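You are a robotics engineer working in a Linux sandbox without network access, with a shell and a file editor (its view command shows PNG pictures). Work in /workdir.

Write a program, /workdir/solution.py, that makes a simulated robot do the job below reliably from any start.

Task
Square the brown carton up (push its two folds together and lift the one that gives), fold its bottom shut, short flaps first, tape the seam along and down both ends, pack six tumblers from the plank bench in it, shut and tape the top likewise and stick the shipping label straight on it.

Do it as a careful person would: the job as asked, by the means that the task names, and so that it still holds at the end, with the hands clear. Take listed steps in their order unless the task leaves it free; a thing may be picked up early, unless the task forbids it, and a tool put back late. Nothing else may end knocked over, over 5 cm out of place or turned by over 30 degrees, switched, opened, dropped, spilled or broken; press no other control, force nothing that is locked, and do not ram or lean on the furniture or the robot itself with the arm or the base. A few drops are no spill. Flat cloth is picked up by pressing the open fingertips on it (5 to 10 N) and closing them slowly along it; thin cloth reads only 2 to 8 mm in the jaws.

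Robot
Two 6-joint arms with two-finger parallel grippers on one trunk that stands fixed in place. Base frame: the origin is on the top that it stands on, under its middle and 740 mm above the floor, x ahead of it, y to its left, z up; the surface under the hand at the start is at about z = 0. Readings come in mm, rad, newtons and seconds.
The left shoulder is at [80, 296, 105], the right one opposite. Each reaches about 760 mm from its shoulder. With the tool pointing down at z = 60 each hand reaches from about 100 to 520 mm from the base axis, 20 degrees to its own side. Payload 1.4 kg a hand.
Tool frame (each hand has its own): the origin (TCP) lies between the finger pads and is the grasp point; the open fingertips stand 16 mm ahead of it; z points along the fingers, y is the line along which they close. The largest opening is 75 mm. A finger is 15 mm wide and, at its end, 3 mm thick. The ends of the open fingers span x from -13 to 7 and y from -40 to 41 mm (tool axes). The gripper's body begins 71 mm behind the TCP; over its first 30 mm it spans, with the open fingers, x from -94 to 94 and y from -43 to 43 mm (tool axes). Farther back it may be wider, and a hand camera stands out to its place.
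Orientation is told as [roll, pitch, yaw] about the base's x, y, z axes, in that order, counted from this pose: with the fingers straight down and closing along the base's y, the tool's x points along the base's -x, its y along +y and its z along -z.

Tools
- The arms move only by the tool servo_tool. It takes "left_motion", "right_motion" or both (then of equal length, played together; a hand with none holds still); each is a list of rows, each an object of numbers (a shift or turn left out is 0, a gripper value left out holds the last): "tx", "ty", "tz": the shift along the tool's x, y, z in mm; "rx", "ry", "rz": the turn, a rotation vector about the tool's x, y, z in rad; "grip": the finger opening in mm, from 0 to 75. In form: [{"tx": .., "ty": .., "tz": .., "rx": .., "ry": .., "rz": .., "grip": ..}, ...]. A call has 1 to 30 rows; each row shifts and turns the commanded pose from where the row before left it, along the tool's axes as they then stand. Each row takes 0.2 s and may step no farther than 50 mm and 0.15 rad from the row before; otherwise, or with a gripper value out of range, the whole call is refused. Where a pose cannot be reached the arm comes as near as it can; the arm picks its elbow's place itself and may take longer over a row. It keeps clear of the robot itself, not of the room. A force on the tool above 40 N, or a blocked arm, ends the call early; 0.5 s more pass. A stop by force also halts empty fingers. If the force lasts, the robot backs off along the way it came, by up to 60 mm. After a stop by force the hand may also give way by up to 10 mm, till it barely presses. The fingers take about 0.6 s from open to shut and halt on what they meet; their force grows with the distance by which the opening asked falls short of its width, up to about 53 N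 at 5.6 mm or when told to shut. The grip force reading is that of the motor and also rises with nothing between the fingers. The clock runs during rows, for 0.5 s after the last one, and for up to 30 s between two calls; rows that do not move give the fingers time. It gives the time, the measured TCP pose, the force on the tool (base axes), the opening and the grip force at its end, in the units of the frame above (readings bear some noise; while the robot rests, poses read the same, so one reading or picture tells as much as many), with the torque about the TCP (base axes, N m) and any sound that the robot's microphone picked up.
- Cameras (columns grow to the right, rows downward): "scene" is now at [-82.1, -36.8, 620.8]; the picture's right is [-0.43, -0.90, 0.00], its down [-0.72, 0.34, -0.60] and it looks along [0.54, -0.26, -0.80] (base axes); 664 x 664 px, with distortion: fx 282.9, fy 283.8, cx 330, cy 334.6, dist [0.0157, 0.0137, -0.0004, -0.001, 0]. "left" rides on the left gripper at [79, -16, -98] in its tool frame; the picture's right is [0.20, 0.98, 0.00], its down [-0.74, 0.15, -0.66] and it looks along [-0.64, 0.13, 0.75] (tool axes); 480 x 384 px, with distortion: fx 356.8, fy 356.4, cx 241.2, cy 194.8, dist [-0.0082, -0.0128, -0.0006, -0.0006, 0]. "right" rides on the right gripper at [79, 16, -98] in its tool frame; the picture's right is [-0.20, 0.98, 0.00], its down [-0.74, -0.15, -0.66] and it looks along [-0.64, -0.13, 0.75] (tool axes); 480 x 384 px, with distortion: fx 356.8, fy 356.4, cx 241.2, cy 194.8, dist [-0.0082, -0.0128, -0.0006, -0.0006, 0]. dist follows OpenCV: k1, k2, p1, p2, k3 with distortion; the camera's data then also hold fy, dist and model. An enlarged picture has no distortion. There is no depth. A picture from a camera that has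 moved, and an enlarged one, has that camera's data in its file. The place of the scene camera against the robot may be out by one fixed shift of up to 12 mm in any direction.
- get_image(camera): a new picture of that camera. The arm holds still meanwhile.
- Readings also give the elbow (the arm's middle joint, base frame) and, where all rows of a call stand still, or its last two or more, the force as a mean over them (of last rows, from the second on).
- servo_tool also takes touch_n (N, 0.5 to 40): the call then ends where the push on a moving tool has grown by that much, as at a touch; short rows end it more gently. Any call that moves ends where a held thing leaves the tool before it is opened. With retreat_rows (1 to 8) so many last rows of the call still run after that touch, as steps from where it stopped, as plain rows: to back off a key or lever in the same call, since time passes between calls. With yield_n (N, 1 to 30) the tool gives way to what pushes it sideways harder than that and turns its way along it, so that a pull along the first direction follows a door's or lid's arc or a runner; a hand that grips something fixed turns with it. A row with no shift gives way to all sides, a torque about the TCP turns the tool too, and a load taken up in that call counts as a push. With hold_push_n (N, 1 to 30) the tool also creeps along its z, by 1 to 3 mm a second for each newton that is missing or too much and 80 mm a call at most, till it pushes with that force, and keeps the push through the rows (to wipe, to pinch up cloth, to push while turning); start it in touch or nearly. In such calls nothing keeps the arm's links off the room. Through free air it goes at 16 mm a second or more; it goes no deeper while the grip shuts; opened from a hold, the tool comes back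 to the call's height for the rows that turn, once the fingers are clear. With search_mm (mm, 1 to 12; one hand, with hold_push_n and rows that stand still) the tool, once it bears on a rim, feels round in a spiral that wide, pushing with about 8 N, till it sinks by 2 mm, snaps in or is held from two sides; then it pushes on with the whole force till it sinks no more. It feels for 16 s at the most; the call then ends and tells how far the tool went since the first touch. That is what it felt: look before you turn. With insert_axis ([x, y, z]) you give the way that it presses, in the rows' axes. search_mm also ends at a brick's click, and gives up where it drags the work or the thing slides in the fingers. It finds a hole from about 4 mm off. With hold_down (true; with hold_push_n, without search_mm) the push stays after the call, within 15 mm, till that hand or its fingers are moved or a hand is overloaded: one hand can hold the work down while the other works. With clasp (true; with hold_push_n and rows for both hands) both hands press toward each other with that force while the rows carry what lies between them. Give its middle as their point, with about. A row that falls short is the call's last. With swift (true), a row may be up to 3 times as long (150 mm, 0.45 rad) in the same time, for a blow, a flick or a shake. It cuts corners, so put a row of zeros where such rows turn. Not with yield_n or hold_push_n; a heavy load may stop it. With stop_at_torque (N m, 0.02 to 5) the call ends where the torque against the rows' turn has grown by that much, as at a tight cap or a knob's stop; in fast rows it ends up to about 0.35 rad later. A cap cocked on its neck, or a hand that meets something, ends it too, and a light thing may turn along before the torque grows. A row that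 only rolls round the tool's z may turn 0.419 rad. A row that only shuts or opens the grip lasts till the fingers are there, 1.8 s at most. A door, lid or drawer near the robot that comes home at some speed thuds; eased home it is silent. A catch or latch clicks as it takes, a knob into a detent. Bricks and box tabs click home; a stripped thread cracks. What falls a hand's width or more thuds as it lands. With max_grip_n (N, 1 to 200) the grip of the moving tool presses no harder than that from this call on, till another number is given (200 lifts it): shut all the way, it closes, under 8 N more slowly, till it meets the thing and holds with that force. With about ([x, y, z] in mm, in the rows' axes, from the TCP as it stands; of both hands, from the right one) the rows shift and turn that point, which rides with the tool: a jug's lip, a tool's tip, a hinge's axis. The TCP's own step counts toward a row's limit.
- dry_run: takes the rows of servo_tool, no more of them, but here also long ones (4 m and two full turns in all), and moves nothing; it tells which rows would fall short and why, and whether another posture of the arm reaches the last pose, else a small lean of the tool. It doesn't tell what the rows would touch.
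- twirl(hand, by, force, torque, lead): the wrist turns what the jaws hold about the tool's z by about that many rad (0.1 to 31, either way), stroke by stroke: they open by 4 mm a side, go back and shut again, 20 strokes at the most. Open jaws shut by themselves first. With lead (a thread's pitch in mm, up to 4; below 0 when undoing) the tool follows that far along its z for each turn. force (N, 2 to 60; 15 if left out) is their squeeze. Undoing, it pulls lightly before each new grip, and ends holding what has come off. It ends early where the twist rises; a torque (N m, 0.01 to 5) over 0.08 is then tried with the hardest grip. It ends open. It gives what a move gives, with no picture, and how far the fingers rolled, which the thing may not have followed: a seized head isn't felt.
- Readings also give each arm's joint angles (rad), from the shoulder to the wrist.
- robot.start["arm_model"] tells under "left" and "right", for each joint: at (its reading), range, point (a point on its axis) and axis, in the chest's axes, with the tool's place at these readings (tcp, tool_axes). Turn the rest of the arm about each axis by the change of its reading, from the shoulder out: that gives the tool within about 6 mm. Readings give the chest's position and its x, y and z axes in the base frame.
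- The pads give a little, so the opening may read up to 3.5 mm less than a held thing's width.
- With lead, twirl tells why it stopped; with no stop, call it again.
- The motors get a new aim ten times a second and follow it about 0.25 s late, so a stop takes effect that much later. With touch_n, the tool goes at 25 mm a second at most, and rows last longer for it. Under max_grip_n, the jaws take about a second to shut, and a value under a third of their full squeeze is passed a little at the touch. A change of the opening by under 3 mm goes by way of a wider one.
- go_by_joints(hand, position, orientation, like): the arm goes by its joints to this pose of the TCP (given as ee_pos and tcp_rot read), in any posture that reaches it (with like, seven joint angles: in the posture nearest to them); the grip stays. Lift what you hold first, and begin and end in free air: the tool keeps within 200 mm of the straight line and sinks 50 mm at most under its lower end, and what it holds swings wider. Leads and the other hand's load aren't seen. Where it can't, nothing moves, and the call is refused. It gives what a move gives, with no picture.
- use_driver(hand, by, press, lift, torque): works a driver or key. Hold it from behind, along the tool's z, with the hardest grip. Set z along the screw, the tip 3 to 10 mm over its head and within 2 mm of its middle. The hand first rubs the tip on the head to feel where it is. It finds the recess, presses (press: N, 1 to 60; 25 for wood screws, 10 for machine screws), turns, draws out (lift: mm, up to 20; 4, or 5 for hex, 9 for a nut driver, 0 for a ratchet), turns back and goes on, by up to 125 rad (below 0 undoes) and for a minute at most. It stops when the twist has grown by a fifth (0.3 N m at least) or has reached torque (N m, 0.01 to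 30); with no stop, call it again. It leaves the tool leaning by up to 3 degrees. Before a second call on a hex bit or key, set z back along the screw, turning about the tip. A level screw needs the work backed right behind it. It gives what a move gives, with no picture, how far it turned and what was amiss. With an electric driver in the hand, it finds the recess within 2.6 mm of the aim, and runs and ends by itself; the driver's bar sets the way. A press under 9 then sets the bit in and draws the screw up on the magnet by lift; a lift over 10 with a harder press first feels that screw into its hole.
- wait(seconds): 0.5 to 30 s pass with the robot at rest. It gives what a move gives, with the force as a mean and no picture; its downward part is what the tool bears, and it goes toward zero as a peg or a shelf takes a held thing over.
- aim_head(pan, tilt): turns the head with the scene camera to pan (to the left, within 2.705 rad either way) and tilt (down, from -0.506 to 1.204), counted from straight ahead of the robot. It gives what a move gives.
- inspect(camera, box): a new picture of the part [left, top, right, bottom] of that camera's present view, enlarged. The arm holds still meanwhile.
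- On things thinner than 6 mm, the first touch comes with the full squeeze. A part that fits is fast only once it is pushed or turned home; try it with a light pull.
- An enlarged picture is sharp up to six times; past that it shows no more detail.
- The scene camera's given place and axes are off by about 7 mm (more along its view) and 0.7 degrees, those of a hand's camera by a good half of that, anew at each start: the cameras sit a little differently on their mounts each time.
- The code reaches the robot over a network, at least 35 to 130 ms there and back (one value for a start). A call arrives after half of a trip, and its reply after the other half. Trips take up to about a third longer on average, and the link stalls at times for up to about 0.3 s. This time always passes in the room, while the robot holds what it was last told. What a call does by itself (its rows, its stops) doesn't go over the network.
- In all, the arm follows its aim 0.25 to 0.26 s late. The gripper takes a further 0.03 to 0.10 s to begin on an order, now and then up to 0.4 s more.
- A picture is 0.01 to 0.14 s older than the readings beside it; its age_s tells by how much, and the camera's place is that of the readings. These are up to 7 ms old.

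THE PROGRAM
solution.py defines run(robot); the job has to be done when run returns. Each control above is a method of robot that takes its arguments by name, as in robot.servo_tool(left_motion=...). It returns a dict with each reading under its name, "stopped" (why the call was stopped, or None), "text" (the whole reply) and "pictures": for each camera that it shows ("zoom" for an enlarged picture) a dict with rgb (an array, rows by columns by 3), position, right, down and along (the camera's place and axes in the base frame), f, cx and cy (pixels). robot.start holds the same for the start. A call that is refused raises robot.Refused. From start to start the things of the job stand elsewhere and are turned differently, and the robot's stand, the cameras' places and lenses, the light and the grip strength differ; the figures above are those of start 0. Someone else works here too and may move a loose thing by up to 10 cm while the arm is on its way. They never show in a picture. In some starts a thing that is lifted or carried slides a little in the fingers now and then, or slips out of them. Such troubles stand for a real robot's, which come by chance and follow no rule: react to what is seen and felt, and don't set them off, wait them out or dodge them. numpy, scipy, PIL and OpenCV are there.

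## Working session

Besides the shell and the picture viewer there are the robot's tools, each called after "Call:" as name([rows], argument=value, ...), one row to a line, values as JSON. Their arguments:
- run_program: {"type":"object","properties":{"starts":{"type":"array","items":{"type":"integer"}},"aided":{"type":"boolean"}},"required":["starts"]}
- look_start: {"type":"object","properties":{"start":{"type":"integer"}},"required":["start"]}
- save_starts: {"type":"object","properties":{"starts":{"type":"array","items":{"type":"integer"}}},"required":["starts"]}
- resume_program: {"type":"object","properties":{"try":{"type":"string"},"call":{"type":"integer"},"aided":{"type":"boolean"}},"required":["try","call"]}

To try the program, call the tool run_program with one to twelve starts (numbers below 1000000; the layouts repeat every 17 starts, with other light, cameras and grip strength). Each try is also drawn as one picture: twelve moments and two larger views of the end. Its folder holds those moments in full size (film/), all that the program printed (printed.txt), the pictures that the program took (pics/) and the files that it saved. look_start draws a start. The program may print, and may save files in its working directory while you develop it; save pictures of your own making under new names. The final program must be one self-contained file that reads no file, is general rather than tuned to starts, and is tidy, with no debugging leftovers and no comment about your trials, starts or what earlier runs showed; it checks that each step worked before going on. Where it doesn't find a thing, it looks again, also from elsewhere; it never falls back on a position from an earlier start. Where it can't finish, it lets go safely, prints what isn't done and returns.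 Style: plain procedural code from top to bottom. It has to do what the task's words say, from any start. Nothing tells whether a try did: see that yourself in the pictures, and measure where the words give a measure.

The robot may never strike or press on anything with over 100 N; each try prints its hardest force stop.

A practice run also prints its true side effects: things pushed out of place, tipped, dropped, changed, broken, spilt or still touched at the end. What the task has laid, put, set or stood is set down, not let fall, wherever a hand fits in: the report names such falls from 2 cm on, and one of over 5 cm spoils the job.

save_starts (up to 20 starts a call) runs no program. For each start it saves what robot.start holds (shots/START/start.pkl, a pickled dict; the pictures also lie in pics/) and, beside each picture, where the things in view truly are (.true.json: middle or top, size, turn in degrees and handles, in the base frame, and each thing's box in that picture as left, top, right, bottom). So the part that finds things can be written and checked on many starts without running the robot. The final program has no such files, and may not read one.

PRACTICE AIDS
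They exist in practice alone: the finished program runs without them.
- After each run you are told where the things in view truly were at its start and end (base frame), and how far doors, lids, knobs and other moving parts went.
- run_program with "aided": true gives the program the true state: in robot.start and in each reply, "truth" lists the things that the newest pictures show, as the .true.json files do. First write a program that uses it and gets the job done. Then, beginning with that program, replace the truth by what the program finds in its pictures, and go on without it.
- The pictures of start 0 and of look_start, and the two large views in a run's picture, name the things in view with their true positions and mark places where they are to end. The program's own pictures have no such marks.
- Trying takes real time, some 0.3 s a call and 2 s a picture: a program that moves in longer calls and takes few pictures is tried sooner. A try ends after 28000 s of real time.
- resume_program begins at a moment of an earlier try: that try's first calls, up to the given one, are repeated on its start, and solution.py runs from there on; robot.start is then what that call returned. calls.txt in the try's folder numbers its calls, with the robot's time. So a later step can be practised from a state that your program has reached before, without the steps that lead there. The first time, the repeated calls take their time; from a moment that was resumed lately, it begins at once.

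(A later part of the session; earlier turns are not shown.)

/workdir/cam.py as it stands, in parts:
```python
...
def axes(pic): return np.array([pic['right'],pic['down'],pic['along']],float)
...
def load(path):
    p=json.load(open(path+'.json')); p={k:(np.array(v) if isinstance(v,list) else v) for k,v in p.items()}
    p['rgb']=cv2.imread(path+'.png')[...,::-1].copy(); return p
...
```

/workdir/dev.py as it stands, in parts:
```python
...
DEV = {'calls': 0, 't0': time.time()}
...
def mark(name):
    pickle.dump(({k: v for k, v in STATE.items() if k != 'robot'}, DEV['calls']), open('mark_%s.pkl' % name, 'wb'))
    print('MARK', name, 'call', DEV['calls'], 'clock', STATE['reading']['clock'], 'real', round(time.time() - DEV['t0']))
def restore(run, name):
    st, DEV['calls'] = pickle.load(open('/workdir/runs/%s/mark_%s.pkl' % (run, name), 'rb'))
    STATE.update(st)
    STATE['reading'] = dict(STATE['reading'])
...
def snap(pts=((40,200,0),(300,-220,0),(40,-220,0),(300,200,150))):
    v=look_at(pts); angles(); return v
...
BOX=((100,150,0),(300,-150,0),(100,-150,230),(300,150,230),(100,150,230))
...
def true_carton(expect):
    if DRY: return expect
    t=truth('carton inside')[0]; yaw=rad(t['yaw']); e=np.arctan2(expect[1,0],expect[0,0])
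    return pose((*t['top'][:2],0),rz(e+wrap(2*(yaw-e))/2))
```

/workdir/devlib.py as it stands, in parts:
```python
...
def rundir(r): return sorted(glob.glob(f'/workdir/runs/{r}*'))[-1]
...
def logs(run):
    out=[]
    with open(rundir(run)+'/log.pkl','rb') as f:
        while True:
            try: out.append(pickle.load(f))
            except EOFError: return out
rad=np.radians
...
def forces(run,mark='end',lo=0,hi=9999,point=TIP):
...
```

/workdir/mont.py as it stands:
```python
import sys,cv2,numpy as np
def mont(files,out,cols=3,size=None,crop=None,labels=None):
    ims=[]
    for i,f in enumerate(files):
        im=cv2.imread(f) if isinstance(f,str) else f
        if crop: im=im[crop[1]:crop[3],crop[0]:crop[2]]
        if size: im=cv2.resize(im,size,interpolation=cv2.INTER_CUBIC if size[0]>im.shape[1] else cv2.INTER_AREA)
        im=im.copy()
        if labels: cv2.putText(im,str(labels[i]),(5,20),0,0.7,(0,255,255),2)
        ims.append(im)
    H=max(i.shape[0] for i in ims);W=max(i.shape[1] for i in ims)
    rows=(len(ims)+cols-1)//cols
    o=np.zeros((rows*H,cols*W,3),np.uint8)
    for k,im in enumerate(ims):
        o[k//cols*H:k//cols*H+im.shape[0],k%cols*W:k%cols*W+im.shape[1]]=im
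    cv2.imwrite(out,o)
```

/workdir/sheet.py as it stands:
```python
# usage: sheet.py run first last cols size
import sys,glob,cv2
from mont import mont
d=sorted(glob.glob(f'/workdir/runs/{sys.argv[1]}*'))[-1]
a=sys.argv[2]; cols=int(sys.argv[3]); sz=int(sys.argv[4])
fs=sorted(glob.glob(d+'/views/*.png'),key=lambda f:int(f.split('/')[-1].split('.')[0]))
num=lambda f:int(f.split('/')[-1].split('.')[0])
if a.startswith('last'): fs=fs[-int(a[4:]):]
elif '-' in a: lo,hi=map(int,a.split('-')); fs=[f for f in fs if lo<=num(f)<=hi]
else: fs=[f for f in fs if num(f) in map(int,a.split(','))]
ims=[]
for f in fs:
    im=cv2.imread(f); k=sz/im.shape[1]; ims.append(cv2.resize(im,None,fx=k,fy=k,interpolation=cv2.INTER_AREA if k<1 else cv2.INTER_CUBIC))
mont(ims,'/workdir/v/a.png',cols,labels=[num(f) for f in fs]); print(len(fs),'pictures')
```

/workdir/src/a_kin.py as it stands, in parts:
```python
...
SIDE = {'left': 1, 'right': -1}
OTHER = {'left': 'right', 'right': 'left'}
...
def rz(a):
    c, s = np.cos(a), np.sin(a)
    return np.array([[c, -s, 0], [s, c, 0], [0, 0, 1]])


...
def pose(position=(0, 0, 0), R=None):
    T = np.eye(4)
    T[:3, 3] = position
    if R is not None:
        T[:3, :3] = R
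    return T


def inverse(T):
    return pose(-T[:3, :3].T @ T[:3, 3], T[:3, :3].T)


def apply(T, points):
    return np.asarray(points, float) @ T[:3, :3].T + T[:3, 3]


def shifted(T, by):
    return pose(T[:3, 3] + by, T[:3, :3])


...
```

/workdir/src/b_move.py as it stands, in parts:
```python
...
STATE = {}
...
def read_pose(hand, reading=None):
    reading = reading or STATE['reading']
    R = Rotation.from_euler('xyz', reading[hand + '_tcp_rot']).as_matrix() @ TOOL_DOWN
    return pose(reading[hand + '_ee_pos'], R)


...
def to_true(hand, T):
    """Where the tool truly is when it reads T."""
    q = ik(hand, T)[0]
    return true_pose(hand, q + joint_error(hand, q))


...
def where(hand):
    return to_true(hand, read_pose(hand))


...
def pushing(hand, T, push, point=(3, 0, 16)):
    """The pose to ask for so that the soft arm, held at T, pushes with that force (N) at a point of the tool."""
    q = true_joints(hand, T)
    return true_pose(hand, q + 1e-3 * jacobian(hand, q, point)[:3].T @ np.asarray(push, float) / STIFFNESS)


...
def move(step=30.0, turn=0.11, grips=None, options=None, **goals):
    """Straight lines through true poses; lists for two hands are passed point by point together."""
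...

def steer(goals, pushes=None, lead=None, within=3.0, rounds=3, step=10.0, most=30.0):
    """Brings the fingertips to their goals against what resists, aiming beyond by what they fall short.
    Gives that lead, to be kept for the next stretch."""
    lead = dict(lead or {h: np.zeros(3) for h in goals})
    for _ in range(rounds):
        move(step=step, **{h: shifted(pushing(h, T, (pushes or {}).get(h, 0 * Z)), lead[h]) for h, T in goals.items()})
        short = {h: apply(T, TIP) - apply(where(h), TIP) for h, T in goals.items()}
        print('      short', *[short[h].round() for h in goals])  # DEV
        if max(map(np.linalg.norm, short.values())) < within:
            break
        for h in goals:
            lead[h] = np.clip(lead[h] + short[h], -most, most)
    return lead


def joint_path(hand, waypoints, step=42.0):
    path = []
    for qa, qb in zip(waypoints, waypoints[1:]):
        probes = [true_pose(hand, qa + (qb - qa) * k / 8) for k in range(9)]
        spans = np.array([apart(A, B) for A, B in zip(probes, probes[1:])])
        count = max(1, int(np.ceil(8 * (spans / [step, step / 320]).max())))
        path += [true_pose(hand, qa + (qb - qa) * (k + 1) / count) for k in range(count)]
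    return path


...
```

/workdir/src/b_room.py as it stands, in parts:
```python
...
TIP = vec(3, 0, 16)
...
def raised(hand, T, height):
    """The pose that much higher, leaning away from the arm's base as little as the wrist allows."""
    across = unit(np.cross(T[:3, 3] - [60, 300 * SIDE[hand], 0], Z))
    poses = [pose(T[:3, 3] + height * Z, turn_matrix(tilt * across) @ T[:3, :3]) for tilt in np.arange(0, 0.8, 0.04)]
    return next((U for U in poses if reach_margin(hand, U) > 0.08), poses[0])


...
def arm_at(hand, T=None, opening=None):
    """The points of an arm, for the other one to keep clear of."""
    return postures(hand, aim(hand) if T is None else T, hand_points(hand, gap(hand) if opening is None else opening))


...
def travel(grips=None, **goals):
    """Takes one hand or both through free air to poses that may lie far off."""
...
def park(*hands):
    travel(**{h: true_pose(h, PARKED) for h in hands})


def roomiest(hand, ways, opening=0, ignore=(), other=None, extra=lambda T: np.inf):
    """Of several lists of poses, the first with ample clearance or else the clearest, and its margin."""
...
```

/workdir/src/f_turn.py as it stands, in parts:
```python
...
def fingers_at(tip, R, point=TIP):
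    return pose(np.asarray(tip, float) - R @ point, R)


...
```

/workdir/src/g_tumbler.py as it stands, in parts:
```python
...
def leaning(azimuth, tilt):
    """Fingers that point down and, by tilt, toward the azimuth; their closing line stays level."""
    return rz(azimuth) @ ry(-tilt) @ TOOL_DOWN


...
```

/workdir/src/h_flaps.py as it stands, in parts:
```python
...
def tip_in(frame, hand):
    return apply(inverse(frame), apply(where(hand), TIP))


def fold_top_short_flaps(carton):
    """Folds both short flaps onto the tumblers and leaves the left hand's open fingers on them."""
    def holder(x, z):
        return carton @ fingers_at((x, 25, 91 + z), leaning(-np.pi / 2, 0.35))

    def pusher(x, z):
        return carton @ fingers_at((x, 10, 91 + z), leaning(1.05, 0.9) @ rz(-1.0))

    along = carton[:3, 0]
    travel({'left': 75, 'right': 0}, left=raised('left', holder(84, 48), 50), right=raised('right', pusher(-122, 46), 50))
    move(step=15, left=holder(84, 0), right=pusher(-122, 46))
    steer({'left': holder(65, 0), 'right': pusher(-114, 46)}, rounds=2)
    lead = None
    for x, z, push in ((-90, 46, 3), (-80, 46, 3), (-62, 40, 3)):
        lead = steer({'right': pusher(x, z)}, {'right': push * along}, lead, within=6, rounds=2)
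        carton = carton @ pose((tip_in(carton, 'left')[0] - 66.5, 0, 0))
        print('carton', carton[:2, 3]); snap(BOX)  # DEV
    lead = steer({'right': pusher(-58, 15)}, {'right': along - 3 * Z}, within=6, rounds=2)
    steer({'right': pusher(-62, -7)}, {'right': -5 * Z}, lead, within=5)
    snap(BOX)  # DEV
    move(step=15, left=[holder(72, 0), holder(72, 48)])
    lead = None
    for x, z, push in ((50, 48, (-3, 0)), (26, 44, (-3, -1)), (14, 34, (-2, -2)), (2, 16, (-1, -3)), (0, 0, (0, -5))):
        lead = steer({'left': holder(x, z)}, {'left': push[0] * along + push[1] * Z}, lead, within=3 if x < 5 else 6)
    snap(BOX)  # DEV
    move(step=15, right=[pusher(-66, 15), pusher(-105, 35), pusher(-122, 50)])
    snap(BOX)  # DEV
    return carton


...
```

View /workdir/v/a.png

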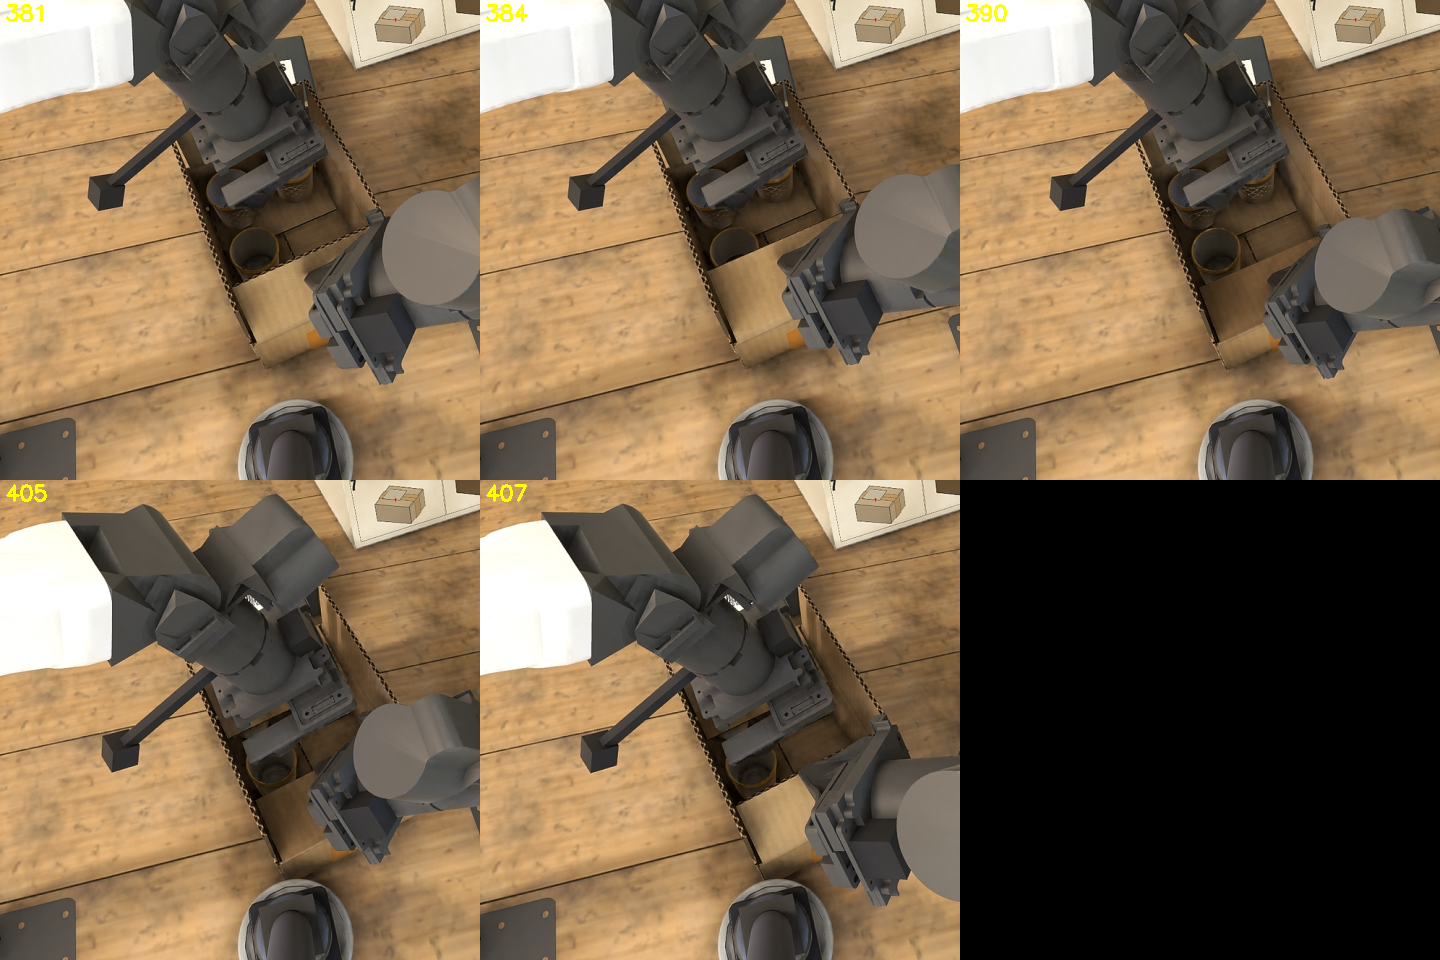

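```bash
cd /workdir
python3 - <<'EOF'
s=open('/workdir/src/b_move.py').read()
a=s.index('def steer('); b=s.index('def joint_path(')
s=s[:a]+'''def steer(hand, T, push=(0, 0, 0), lead=(0, 0, 0), within=5.0, rounds=2, axes=(1, 1, 1), step=10.0):
    """Brings the fingertips to a pose against what resists, aiming beyond it by what they fall short along the axes.
    Gives that lead, to be kept for the next stretch."""
    for _ in range(rounds):
        move(step=step, **{hand: shifted(pushing(hand, T, push), lead)})
        short = (apply(T, TIP) - apply(where(hand), TIP)) * axes
        print('      short', short.round(), end='')  # DEV
        if np.linalg.norm(short) < within:
            break
        lead = np.clip(lead + short, -25, 25)
    return lead


def bear_down(hand, T, push):
    """Presses on what lies under the fingertips at T."""
    steer(hand, T, -push * Z, rounds=3, within=3, axes=(1, 1, 0))


'''+s[b:]
open('/workdir/src/b_move.py','w').write(s)
s=open('/workdir/src/h_flaps.py').read()
a=s.index('def fold_top_short_flaps(')
s=s[:a]+'''def at_top_end(hand, carton, inward, z):
    """The fingertips at the hand's own end of the upright carton, measured from that short flap's hinge."""
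    if hand == 'left':
        return carton @ fingers_at((102 - inward, 22, 91 + z), leaning(-np.pi / 2, 0.35))
    return carton @ fingers_at((inward - 102, 12, 91 + z), leaning(1.05, 0.9) @ rz(-1.0))


def crease_top_short_flaps(carton):
    """Each hand in turn folds its flap down onto the tumblers, while the other backs the carton's far end."""
    travel({h: 0 for h in SIDE}, **{h: raised(h, at_top_end(h, carton, -22, 46), 50) for h in SIDE})
    move(step=15, **{h: at_top_end(h, carton, -22, 46) for h in SIDE})
    for hand, stop in OTHER.items():
        inward = -SIDE[hand] * carton[:3, 0]
        move(step=15, **{stop: at_top_end(stop, carton, -20, -12)})
        steer(stop, at_top_end(stop, carton, -3, -12), -1.5 * inward)
        lead = 0 * Z
        for depth, z in ((12, 48), (24, 48), (42, 40)):
            lead = steer(hand, at_top_end(hand, carton, depth, z), 4 * inward, lead)
            carton = carton @ pose((tip_in(carton, stop)[0] - 106 * SIDE[stop], 0, 0))
            print('carton', carton[:2, 3]); snap(BOX)  # DEV
        steer(hand, at_top_end(hand, carton, 48, 15), inward - 3 * Z)
        bear_down(hand, at_top_end(hand, carton, 42, -14), 6)
        move(step=15, **{stop: [at_top_end(stop, carton, -20, -12), at_top_end(stop, carton, -22, 46)]})
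        STATE['robot'].wait(seconds=2)
        snap(BOX)  # DEV
        move(step=15, **{hand: [at_top_end(hand, carton, 40, 46), at_top_end(hand, carton, -22, 46)]})
    snap(BOX)  # DEV
    return carton


def hold_top_short_flaps(carton):
    """Leaves one open finger of the left hand on each short flap."""
    def holder(x, z):
        return at_top_end('left', carton, 102 - x, z)

    move(grips={'left': 75}, left=holder(20, 55), right=at_top_end('right', carton, 38, 46))
    steer('right', at_top_end('right', carton, 38, -8), -3 * Z, within=3, rounds=3)
    lead = steer('left', holder(15, 8), -2 * Z, within=3)
    snap(BOX)  # DEV
    steer('left', holder(0, 0), -2 * Z, lead, within=1.5, rounds=4)
    snap(BOX)  # DEV
    move(step=15, right=[at_top_end('right', carton, 34, 15), at_top_end('right', carton, -22, 46)])
    snap(BOX)  # DEV
    bear_down('left', holder(0, -18), 11)
    snap(BOX)  # DEV


def long_flap_poses(hand, carton, hinge, other):
    """Poses for the closed fingers on a long flap: beside it, along its fold, and off it again."""
    spots = ((-25, 90), (-25, 55), (-10, 55), (18, 54), (42, 42), (52, 22), (44, 2), (35, 40), (10, 75))
    side = SIDE[hand]
    turns = (rz(yaw * side) @ leaning(-side * np.pi / 2, lean) @ rz(-side * roll)
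             for lean in (1.05, 0.85, 1.2) for yaw in (0.4, 0, 0.7) for roll in (1.5, 1.0, 0))
    margin, poses = roomiest(hand, ([carton @ fingers_at((0, side * (72 - inward), hinge + z), R) for inward, z in spots[:5]]
                                    for R in turns), ignore=['carton'], other=other)
    print('long flap', hand, margin)  # DEV
    return [fingers_at(apply(carton, (0, side * (72 - inward), hinge + z)), poses[0][:3, :3]) for inward, z in spots]


def fold_top_long_flaps(carton):
    """The right long flap takes the short ones over from the left hand, which then folds the other."""
    poses = {}
    for hand in ('right', 'left'):
        inward = -SIDE[hand] * carton[:3, 1]
        way = poses[hand] = long_flap_poses(hand, carton, 95, arm_at(OTHER[hand]))
        travel({hand: 0}, **{hand: way[0]})
        move(step=15, **{hand: way[1:3]})
        lead = steer(hand, way[3], 4.5 * inward)
        snap(BOX)  # DEV
        steer(hand, way[4], 3 * inward - 2 * Z, lead)
        snap(BOX)  # DEV
        if hand == 'right':
            move(step=15, left=[shifted(where('left'), 25 * Z), raised('left', shifted(where('left'), 12 * inward), 125)])
            snap(BOX)  # DEV
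        steer(hand, way[5], inward - 4 * Z)
        bear_down(hand, way[6], 10)
        snap(BOX)  # DEV
    STATE['robot'].wait(seconds=4)
    move(step=15, **{h: poses[h][7:] for h in SIDE})
    snap(BOX)  # DEV
'''
open('/workdir/src/h_flaps.py','w').write(s)
EOF
cat > e.py <<'EOF'
def experiment():
    restore('040_start2','moved')
    C=crease_top_short_flaps(STATE['C']); C=true_carton(C); STATE['C']=C; mark('creased')
    hold_top_short_flaps(C); mark('holding')
    fold_top_long_flaps(C)
    park('left','right'); snap(BOX)
EOF
cat > o <<'EOF'
#!/bin/bash
d=$(ls -d /workdir/runs/* | tail -1); echo $d; sed -E 's/ +short / ~/g; s/ (K|L|R|Kb|Fb|Lb|Rb)=(8[7-9]|90)[.0-9]*//g; s/C=\(\[[^)]*\) //; s/,None//g' $d/printed.txt | grep -v '^$' | cut -c1-${1:-330}
EOF
./b | sed -E 's/ +short \[[^]]*\]//g' | grep -v '^$'
```

```text
   tight way right 4 [59, 7]
carton [196.98 -40.83]
carton [196.98 -40.83]
carton [196.98 -40.83]
carton [196. -41.]
carton [196. -41.]
carton [196. -41.]
MARK creased call 411 clock 785.3000000000002 real 1
MARK holding call 424 clock 799.4000000000001 real 1
long flap right -1.1800233451701914
   tight way right -11 [8, 27]
long flap left 25
   tight way left 6 [3, 17]
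   tight way left 18 [-1, 59]
   tight way right 12 [0, 59]
MARK end call 459 clock 846.7 real 6
```

```bash
cd /workdir; sed -i 's/(18, 54), (42, 42), (52, 22), (44, 2)/(18, 54), (38, 46), (43, 20), (42, 2)/; s/(102 - inward, 22, 91 + z)/(102 - inward, 28, 91 + z)/' src/h_flaps.py; ./b | sed -E 's/ +short \[[^]]*\]//g' | grep -v '^$'
```

```text
   tight way right 4 [59, 7]
carton [196.98 -40.83]
carton [196.98 -40.83]
carton [196.98 -40.83]
carton [196. -41.]
carton [196. -41.]
carton [196. -41.]
MARK creased call 411 clock 785.3000000000002 real 1
MARK holding call 424 clock 799.4000000000001 real 1
long flap right -2.37995581568968
   tight way right -8 [8, 19]
   call 427 right room 4 (row 3/4)
long flap left 25
   tight way left 7 [4, 17]
   tight way left 18 [-1, 59]
   tight way right 14 [-2, 59]
MARK end call 459 clock 845.9 real 6
```

Call:
resume_program(try="040_start2", call=372, aided=true)

```text
start 2: the program ran to its end; ended at 859 s after 93 calls; force stops 0; side effects: none; picture: runs/043_start2/film.png
truly, at the start (base frame, mm): tumbler middle [269.0, 6.0, 29.0], turned -106.0 degrees; brown carton inside top [144.0, -153.0, 74.0], turned -86.0 degrees; tumbler middle [337.0, 95.0, 29.0], turned -98.0 degrees; tumbler middle [184.0, 84.0, 29.0], turned -82.0 degrees; tumbler middle [309.0, 208.0, 29.0], turned -109.0 degrees; tumbler middle [212.0, 179.0, 29.0], turned -66.0 degrees; tumbler middle [186.0, 9.0, 29.0], turned -96.0 degrees; shipping label middle [384.0, -43.0, 75.0], turned -92.0 degrees; brown carton back top flap middle [275.0, -283.0, 11.0], turned to 0.0 degrees (shut 90.0, open 0.0); carton leaflet middle [591.0, -367.0, 133.0], turned -81.0 degrees; brown carton back wall middle [194.0, -289.0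, 11.0], turned to 178.0 degrees (shut 90.0, open 0.0); brown carton front top flap middle [264.0, -143.0, 2.0], turned to 0.0 degrees (shut 90.0, open 0.0); brown carton left top flap middle [258.0, -114.0, 8.0], turned to 0.0 degrees (shut 90.0, open 0.0); label feeder middle [417.0, -45.0, 38.0], turned -92.0 degrees; red tape gun middle [173.0, -487.0, 29.0], turned 15.0 degrees; brown carton left wall middle [181.0, -120.0, 8.0], turned to 2.0 degrees (shut 90.0, open 0.0)
truly, at the end (base frame, mm): brown carton middle [184.0, 69.0, 47.0], turned 12.0 degrees; tumbler middle [403.0, 362.0, 29.0], turned -66.0 degrees; tumbler middle [281.0, -19.0, 39.0], turned -78.0 degrees; tumbler middle [190.0, 37.0, 33.0], turned -42.0 degrees; tumbler middle [265.0, 51.0, 37.0], turned -72.0 degrees; shipping label middle [384.0, -43.0, 75.0], turned -92.0 degrees; brown carton front top flap middle [183.0, 73.0, 129.0], turned to -1.5 degrees (shut 90.0, open 0.0); brown carton back top flap middle [212.0, -67.0, 133.0], turned to 3.8 degrees (shut 90.0, open 0.0); brown carton right top flap middle [265.0, 15.0, 105.0], turned to 67.5 degrees (shut 90.0, open 0.0)
truly, parts that move: brown carton back top flap turns from 90 (shut) to 0 (open) degrees: 0 at the start, 0 to 14.9 on the way, 3.8 at the end; brown carton back wall turns from 90 (shut) to 0 (open) degrees: 178 at the start, 90.1 to 178 on the way, 90.1 at the end; brown carton front top flap turns from 90 (shut) to 0 (open) degrees: 0 at the start, -1.5 to 7.5 on the way, -1.5 at the end; brown carton left top flap turns from 90 (shut) to 0 (open) degrees: 0 at the start, 0 to 111.6 on the way, 66.6 at the end; brown carton left wall turns from 90 (shut) to 0 (open) degrees: 2 at the start, 2 to 89.9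 on the way, 89.9 at the end; brown carton right top flap turns from 90 (shut) to 0 (open) degrees: -0.2 at the start, -0.2 to 114 on the way, 67.5 at the end; brown carton right wall turns from 90 (shut) to 0 (open) degrees: 89.8 at the start, 89.8 to 89.8 on the way, 89.8 at the end; brown carton left bottom flap turns from 90 (shut) to 0 (open) degrees: 89.6 at the start, 89.5 to 89.6 on the way, 89.6 at the end
t [-3.  2.  0.]   C=([184,32,47.0],12,88) I=([199,-39,10.0],12,None) K=90.2 Kt=1.3 L=89.8 Lb=89.6 Lt=110.9 R=89.8 Rt=66.7
   C=([184,32,47.0],12,88) Ft=1.4 I=([199,-40,10.0],12,None) Kt=1.3 L=89.8 Lb=89.6 Lt=65.1 R=89.8 Rt=66.7
MARK creased call 414 clock 790.3 real 74
      short [-3.  1.  0.]      short [-2.  1.  1.]      short [ 2. -2.  5.]      short [ 1. -2.  4.]   C=([184,32,47.0],12,88) Ft=1.4 I=([199,-40,10.0],12,None) K=90.2 Kt=1.3 L=89.8 Lb=89.6 Lt=110.2 Rt=89.7
      short [-8. -2. -2.]      short [1. 2. 1.]      short [ 2.  1. -0.]      short [1. 0. 1.]   C=([184,32,47.0],12,88) Ft=1.4 I=([199,-40,10.0],12,None) K=90.2 Kt=1.3 L=89.8 Lb=89.6 Lt=110.2 Rt=93.4
   C=([184,32,47.0],12,88) Fb=88.0 Ft=1.4 I=([199,-40,10.0],12,None) K=90.2 Kt=1.3 L=89.8 Lt=94.8 Rt=93.4
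      short [ 5. -1.  0.]      short [ 5. -2.  0.]      short [ 3. -2.  0.]   C=([184,32,47.0],12,88) Fb=88.0 Ft=1.4 I=([199,-40,10.0],12,None) K=90.2 Kb=89.2 L=89.8 Lt=111.2 Rt=113.2
MARK holding call 431 clock 806.6 real 101
long flap right 12.495223533839216
      short [-0. -1. -3.]   C=([184,32,47.0],12,88) Fb=88.1 Ft=1.3 I=([199,-39,10.0],12,None) K=90.2 Kb=89.1 Kt=14.1 Lt=111.5 Rt=113.6
      short [-10.   4.  -9.]      short [-14.   4.   2.]   C=([185,47,47.0],15,88) Fb=88.1 Ft=1.3 I=([204,-23,10.0],15,None) K=90.2 Kb=89.0 Kt=14.4 Lt=111.6 Rt=113.3
   C=([180,64,47.0],12,88) Ft=1.3 I=([195,-7,10.0],12,None) K=90.2 Kb=89.0 Kt=6.7 L=89.8 Lt=66.6 Rt=67.6
      short [ 1.  3. 15.]      short [ 3.  2. 10.]      short [17. 18.  0.]      short [1. 2. 0.]   C=([178,70,47.0],13,88) Ft=1.3 I=([194,-1,10.0],13,None) K=90.2 Kb=89.0 Kt=3.8 Lb=89.6 Lt=66.6 Rt=67.6
long flap left 25
      short [ 1. 11. -7.]      short [ 1.  4. -4.]   C=([178,70,47.0],13,88) Ft=1.0 I=([194,-1,10.0],13,None) K=90.2 Kb=88.9 Kt=3.8 Lb=89.6 Lt=66.6 Rt=67.6
      short [ 3. -9. 11.]      short [-1. -3. 10.]   C=([178,70,47.0],13,88) Ft=1.3 I=([194,-1,10.0],13,None) K=90.2 Kb=88.9 Kt=3.8 Lb=89.6 Lt=66.6 Rt=67.6
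      short [ 2.  1. -7.]      short [ -0.   5. -10.]      short [ 5.  4. -0.]      short [ 6.  4. -0.]      short [ 2.  4. -0.]   C=([183,69,47.0],12,88) Ft=7.4 I=([198,-2,10.0],12,None) K=90.1 Kb=88.9 Kt=3.8 Lb=89.6 Lt=66.9 Rt=67.6
   C=([184,69,47.0],12,88) Fb=88.3 Ft=-1.5 I=([199,-2,10.0],12,None) K=90.1 Kt=3.8 L=89.9 Lt=66.6 Rt=67.5
   tight way left 18 [-1, 59]
   tight way right 15 [0, 59]
   C=([184,69,47.0],12,88) Ft=-1.5 I=([199,-2,10.0],12,None) Kt=3.8 Rt=67.5
MARK end call 465 clock 858.9 real 189
```

```bash
cd /workdir; ./o; python3 sheet.py 043 last12 4 400
```

```text
/workdir/runs/043_start2
   tight way right 4 [59, 7]
 ~[-3.  1. -1.] ~[-5. -2.  8.] ~[-1. -2.  2.]carton [196.44 -40.92]
   Ft=1.4 I=([202,-39,15.0],10) Kt=1.3 Lt=1.3 Rt=14.1
 ~[-8. -1. -3.] ~[-2.  1. -1.]carton [194.51 -41.26]
   Ft=1.4 I=([201,-40,18.0],10) Kt=1.3 Lt=1.3 Rt=25.1
 ~[13.  5. -4.] ~[13.  3. -2.]carton [194.05 -41.34]
   Ft=1.4 I=([197,-39,10.0],11) Kt=1.3 Lt=1.3 Rt=55.7
 ~[12.  2.  3.] ~[ 4. -2.  4.] ~[8. 0. 0.] ~[ 7. -1.  0.] ~[ 6. -1.  0.]   Ft=1.4 I=([199,-39,10.0],11) Lt=1.3 Rt=114.0
 ~[ 5. -3. 10.] ~[ 4. -1. -1.] ~[-2. -1. -4.]carton [198.34 -40.59]
   Ft=1.4 I=([202,-39,10.0],12) Kt=1.3 Lt=13.9 Rt=66.7
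 ~[ -4.  -4. -10.] ~[-3. -2. -5.]carton [198.58 -40.54]
   Ft=1.4 I=([202,-39,10.0],12) Kt=1.3 Lt=31.2 Rt=66.7
 ~[ 1. -1. -3.]carton [198.58 -40.54]
   Ft=1.4 I=([202,-39,10.0],12) Kt=1.3 Lt=48.9 Rt=66.7
 ~[-4. -2. -7.] ~[-3.  0.  1.] ~[-6.  2. -0.] ~[-5.  2.  0.] ~[-3.  2.  0.]   I=([199,-39,10.0],12) Kt=1.3 Lt=110.9 Rt=66.7
   Ft=1.4 I=([199,-40,10.0],12) Kt=1.3 Lt=65.1 Rt=66.7
MARK creased call 414 clock 790.3 real 74
 ~[-3.  1.  0.] ~[-2.  1.  1.] ~[ 2. -2.  5.] ~[ 1. -2.  4.]   Ft=1.4 I=([199,-40,10.0],12) Kt=1.3 Lt=110.2 Rt=89.7
 ~[-8. -2. -2.] ~[1. 2. 1.] ~[ 2.  1. -0.] ~[1. 0. 1.]   Ft=1.4 I=([199,-40,10.0],12) Kt=1.3 Lt=110.2 Rt=93.4
   Ft=1.4 I=([199,-40,10.0],12) Kt=1.3 Lt=94.8 Rt=93.4
 ~[ 5. -1.  0.] ~[ 5. -2.  0.] ~[ 3. -2.  0.]   Ft=1.4 I=([199,-40,10.0],12) Lt=111.2 Rt=113.2
MARK holding call 431 clock 806.6 real 101
long flap right 12.495223533839216
 ~[-0. -1. -3.]   Ft=1.3 I=([199,-39,10.0],12) Kt=14.1 Lt=111.5 Rt=113.6
 ~[-10.   4.  -9.] ~[-14.   4.   2.]   Ft=1.3 I=([204,-23,10.0],15) Kt=14.4 Lt=111.6 Rt=113.3
   Ft=1.3 I=([195,-7,10.0],12) Kt=6.7 Lt=66.6 Rt=67.6
 ~[ 1.  3. 15.] ~[ 3.  2. 10.] ~[17. 18.  0.] ~[1. 2. 0.]   Ft=1.3 I=([194,-1,10.0],13) Kt=3.8 Lt=66.6 Rt=67.6
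long flap left 25
 ~[ 1. 11. -7.] ~[ 1.  4. -4.]   Ft=1.0 I=([194,-1,10.0],13) Kt=3.8 Lt=66.6 Rt=67.6
 ~[ 3. -9. 11.] ~[-1. -3. 10.]   Ft=1.3 I=([194,-1,10.0],13) Kt=3.8 Lt=66.6 Rt=67.6
 ~[ 2.  1. -7.] ~[ -0.   5. -10.] ~[ 5.  4. -0.] ~[ 6.  4. -0.] ~[ 2.  4. -0.]   Ft=7.4 I=([198,-2,10.0],12) Kt=3.8 Lt=66.9 Rt=67.6
   Ft=-1.5 I=([199,-2,10.0],12) Kt=3.8 Lt=66.6 Rt=67.5
   tight way left 18 [-1, 59]
   tight way right 15 [0, 59]
   Ft=-1.5 I=([199,-2,10.0],12) Kt=3.8 Rt=67.5
MARK end call 465 clock 858.9 real 189
12 pictures
```

```bash
cd /workdir; cat > t.py <<'EOF'
from devlib import *
forces('043',lo=422,hi=445)
EOF
python3 t.py;  python3 sheet.py 043 425-446 3 480
```

```text
422 l tip [193. -14.  90.] F [-0.9  0.2  1.7] | r tip [136. -43.  82.] F [-0.8 -1.9 -0.9]
423 l tip [191. -14.  91.] F [-0.6  0.5  1.7] | r tip [136. -43.  82.] F [-0.7 -1.8 -1. ]
424 l tip [192. -13.  90.] F [-0.6  0.7  2. ] | r tip [136. -43.  82.] F [-0.8 -1.9 -0.9]
426 l tip [192. -13.  90.] F [-0.6  0.7  2. ] | r tip [ 80. -54. 136.] F [-1.1 -3.   2.6]
428 l tip [189. -12.  69.] F [ 1.1 -0.8 -8.6] | r tip [ 80. -54. 136.] F [-1.1 -3.   2.5]
429 l tip [189. -11.  68.] F [ 1.7 -0.6 -8.6] | r tip [ 80. -54. 136.] F [-1.1 -3.   2.5]
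430 l tip [190. -11.  67.] F [ 2.3 -0.5 -8.4] | r tip [ 80. -54. 136.] F [-1.1 -3.   2.5]
432 l tip [190. -11.  67.] F [ 2.3 -0.5 -8.3] | r tip [ 253. -255.  247.] F [-0.2  0.7 -0. ]
433 l tip [190. -11.  67.] F [ 2.3 -0.4 -8.2] | r tip [ 224. -135.  187.] F [-1.8 -2.1  0.3]
434 l tip [190. -11.  67.] F [ 2.3 -0.5 -8.2] | r tip [ 221. -121.  153.] F [-0.6 -0.4 -0.8]
435 l tip [190. -10.  67.] F [ 2.3 -0.4 -8.2] | r tip [210. -92. 152.] F [ 0.2  5.  -0.9]
437 l tip [192.   1.  67.] F [ 2.2 -2.3 -9.8] | r tip [216. -77. 150.] F [ 2.7 16.1 -6.5]
438 l tip [192.   4.  67.] F [  2.2  -2.7 -10.1] | r tip [220. -77. 139.] F [-2.3  9.6 -3.9]
440 l tip [190.  15. 185.] F [0.3 1.  3.1] | r tip [205. -70. 138.] F [-1.2  3.8 -2.6]
442 l tip [190.  15. 185.] F [0.3 1.  3.1] | r tip [204. -72. 100.] F [-0.9 -2.7 -0.9]
443 l tip [190.  15. 185.] F [0.3 1.  3.1] | r tip [202. -71. 105.] F [-0.8 -4.2  1.1]
444 l tip [190.  15. 186.] F [0.3 1.  3. ] | r tip [188. -88.  39.] F [-0.5 -3.   0.7]
445 l tip [190.  15. 186.] F [0.3 1.  3. ] | r tip [204. -72.  34.] F [-0.5 -3.4  1.3]
7 pictures
```

View /workdir/v/a.png

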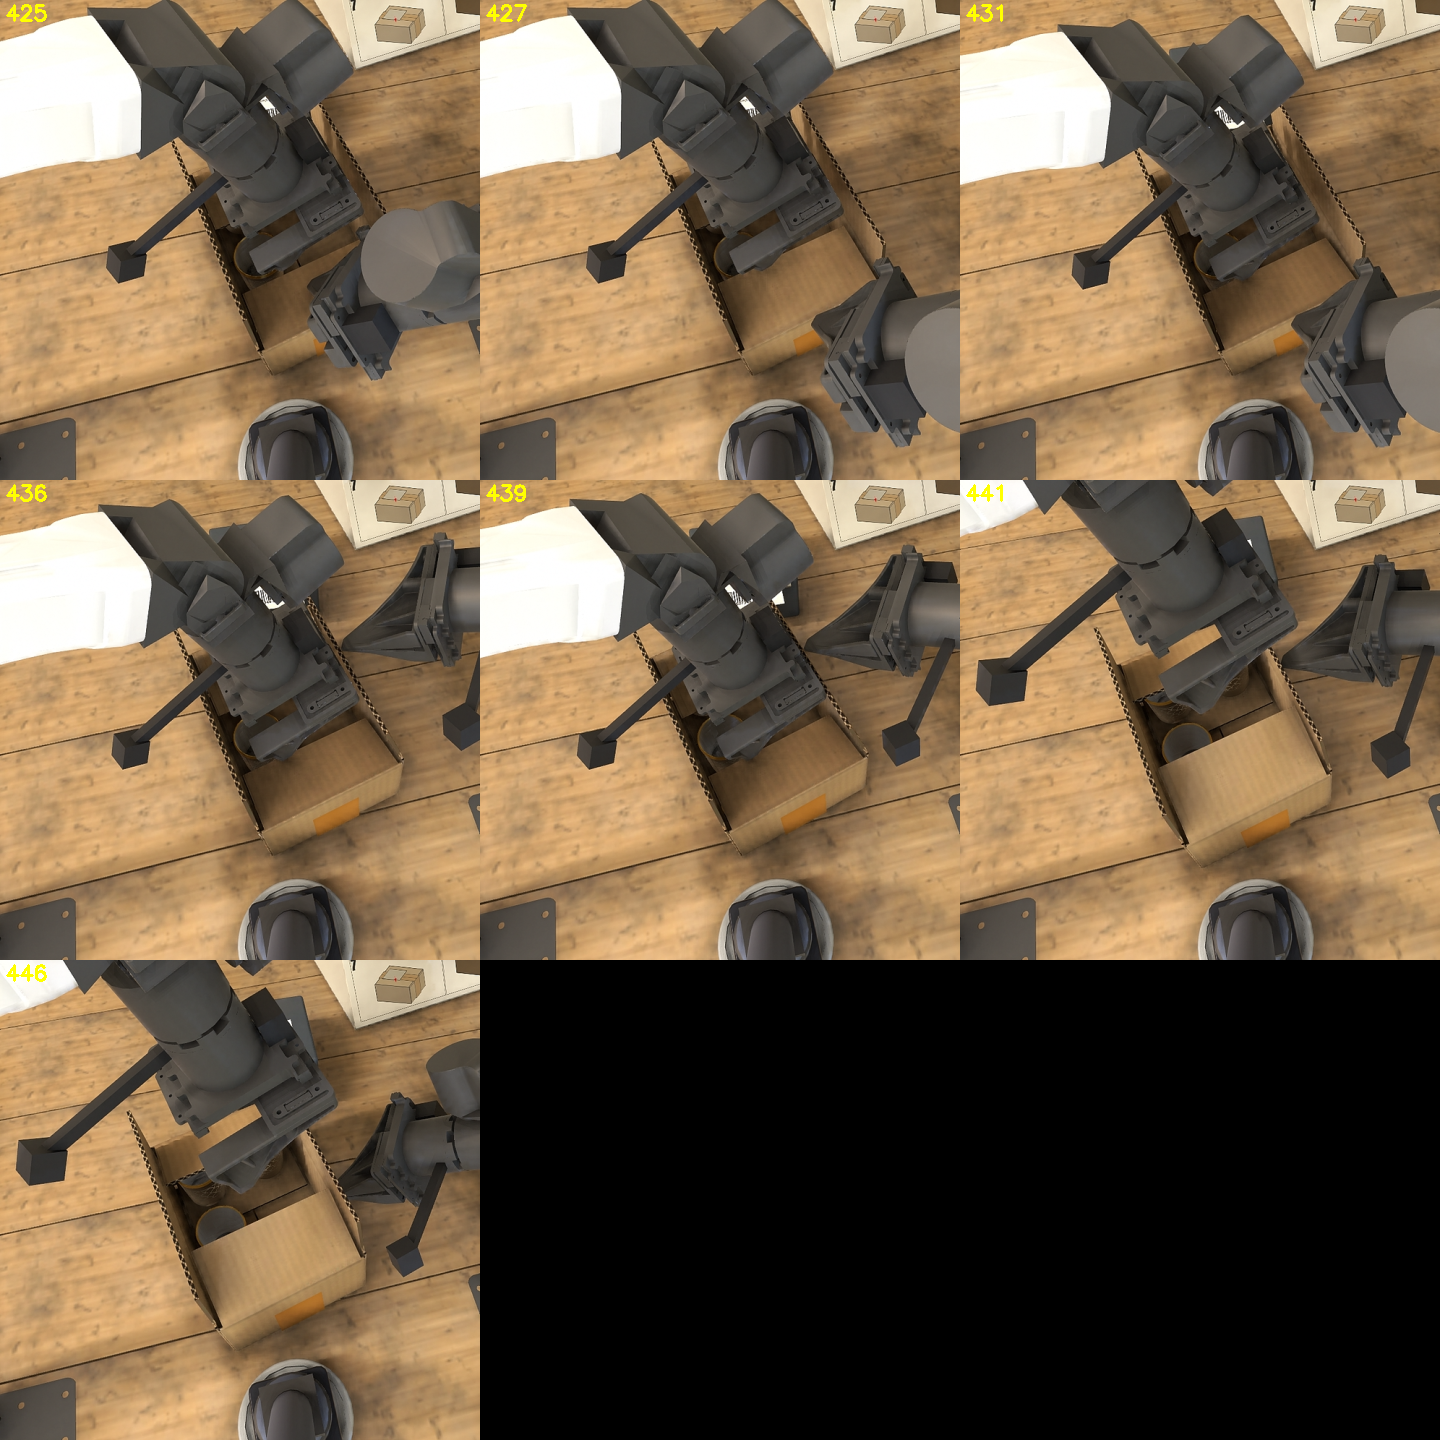

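```bash
cd /workdir; cat > t.py <<'EOF'
from devlib import *
st,_=pickle.load(open(rundir('043')+'/mark_end.pkl','rb')); STATE.update(st)
for n,cmd,r in logs('043'):
    if n in (424,430,435,437,438):
        C=pose((199,-39.5,0),rz(rad(12))) if n<437 else pose((204,-23,0),rz(rad(15)))
        T=inverse(C)@to_true('left',read_pose('left',r))
        print(n,T[:3,2].round(2),apply(T,[[3,0,16],[-92,45,-58],[-92,-45,-58],[-94,43,-71],[7,0,-70]]).round().tolist(), apply(inverse(C)@to_true('right',read_pose('right',r)),TIP).round())
EOF
python3 t.py; python3 - <<'EOF'
import cv2
im=cv2.imread('/workdir/runs/043_start2/views/436.png'); print(im.shape)
h=im.shape[0]; cv2.imwrite('/workdir/v/b.png',cv2.resize(im[int(.15*h):int(.7*h),int(.35*h):int(.9*h)],(900,900),interpolation=cv2.INTER_CUBIC))
EOF
```

```text
424 [ 0.01 -0.31 -0.95] [[-2.0, 28.0, 90.0], [43.0, -39.0, 191.0], [-47.0, -40.0, 190.0], [41.0, -37.0, 204.0], [-2.0, 58.0, 171.0]] [-62.  10.  82.]
430 [-0.05 -0.31 -0.95] [[-3.0, 30.0, 67.0], [47.0, -37.0, 165.0], [-43.0, -37.0, 169.0], [46.0, -35.0, 178.0], [1.0, 61.0, 148.0]] [-120.   11.  136.]
435 [-0.05 -0.31 -0.95] [[-3.0, 30.0, 67.0], [47.0, -37.0, 164.0], [-42.0, -37.0, 169.0], [46.0, -35.0, 177.0], [1.0, 61.0, 147.0]] [  0. -54. 152.]
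437 [-0.05 -0.27 -0.96] [[-5.0, 26.0, 67.0], [42.0, -46.0, 162.0], [-47.0, -44.0, 166.0], [41.0, -44.0, 175.0], [-1.0, 54.0, 148.0]] [ -2. -55. 150.]
438 [-0.05 -0.26 -0.96] [[-4.0, 29.0, 67.0], [44.0, -44.0, 161.0], [-46.0, -43.0, 165.0], [42.0, -43.0, 174.0], [-0.0, 55.0, 148.0]] [  2. -57. 139.]
(664, 664, 3)
```

View /workdir/v/b.png

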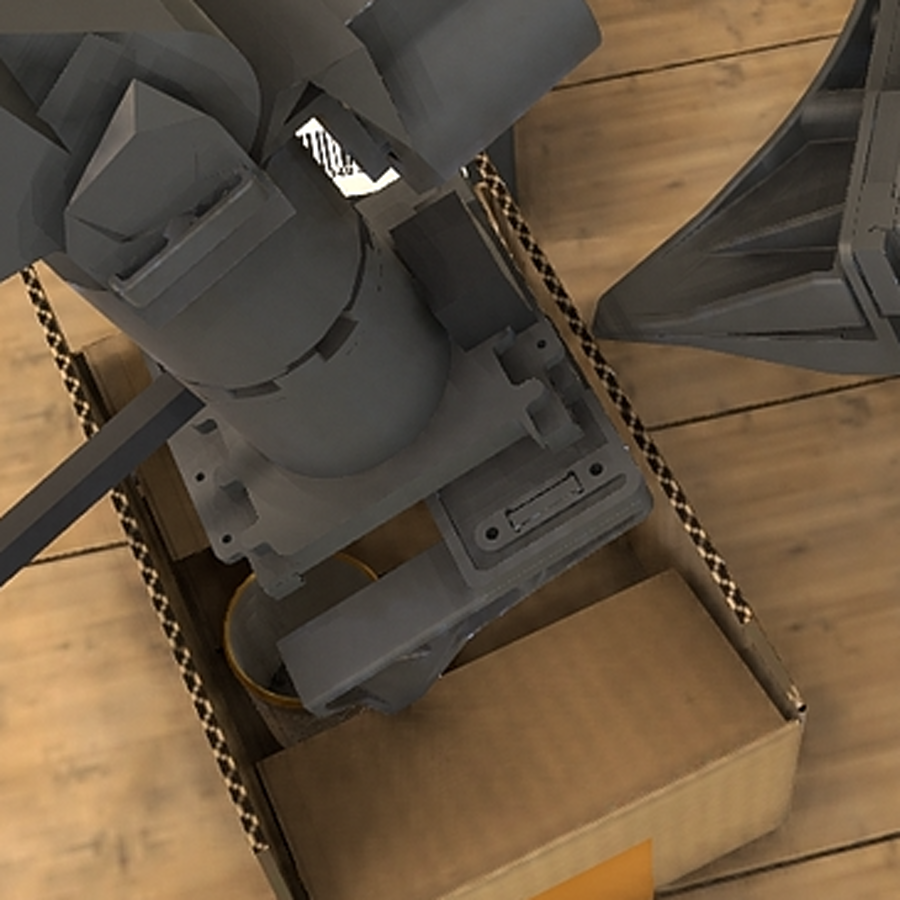

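```bash
cd /workdir
python3 - <<'EOF'
s=open('/workdir/src/h_flaps.py').read()
s=s.replace("(102 - inward, 28, 91 + z)","(102 - inward, 33, 91 + z)")
s=s.replace("""    steer('left', holder(0, 0), -2 * Z, lead, within=1.5, rounds=4)
    snap(BOX)  # DEV
""","""    lead = steer('left', holder(0, -3), -2 * Z, lead, within=2, rounds=4)
""")
s=s.replace("""    snap(BOX)  # DEV
    bear_down('left', holder(0, -18), 11)
    snap(BOX)  # DEV
""","""    lead = steer('left', holder(0, -4), -4 * Z, lead, within=2.5)
    move(left=shifted(pushing('left', holder(0, -4), -4 * Z - 2.5 * carton[:3, 1]), lead))
    snap(BOX)  # DEV
""")
s=s.replace("(-25, 55), (-10, 55), (18, 54), (38, 46), (43, 20), (42, 2)","(-25, 60), (-10, 60), (18, 56), (38, 46), (43, 20), (42, 2)")
s=s.replace("lead = steer(hand, way[3], 4.5 * inward)","lead = steer(hand, way[3], 4.5 * inward - 2 * Z)").replace("3 * inward - 2 * Z, lead)","3 * inward - 3 * Z, lead)")
open('/workdir/src/h_flaps.py','w').write(s)
EOF
cat > e.py <<'EOF'
def experiment():
    restore('043_start2','creased')
    C=STATE['C']
    hold_top_short_flaps(C); mark('holding')
    fold_top_long_flaps(C)
    park('left','right'); snap(BOX)
EOF
./b | sed -E 's/ +short \[[^]]*\]//g' | grep -v '^$'
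```

```text
MARK holding call 426 clock 804.0999999999998 real 0
long flap right 8.368069847152707
   call 440 right room 0 (row 9/9)
   call 441 right room 1 (row 1/3)
long flap left 25
   call 458 right room 7 (row 1/10)
   tight way left 18 [-1, 59]
   tight way right 15 [0, 59]
MARK end call 461 clock 850.9999999999995 real 4
```

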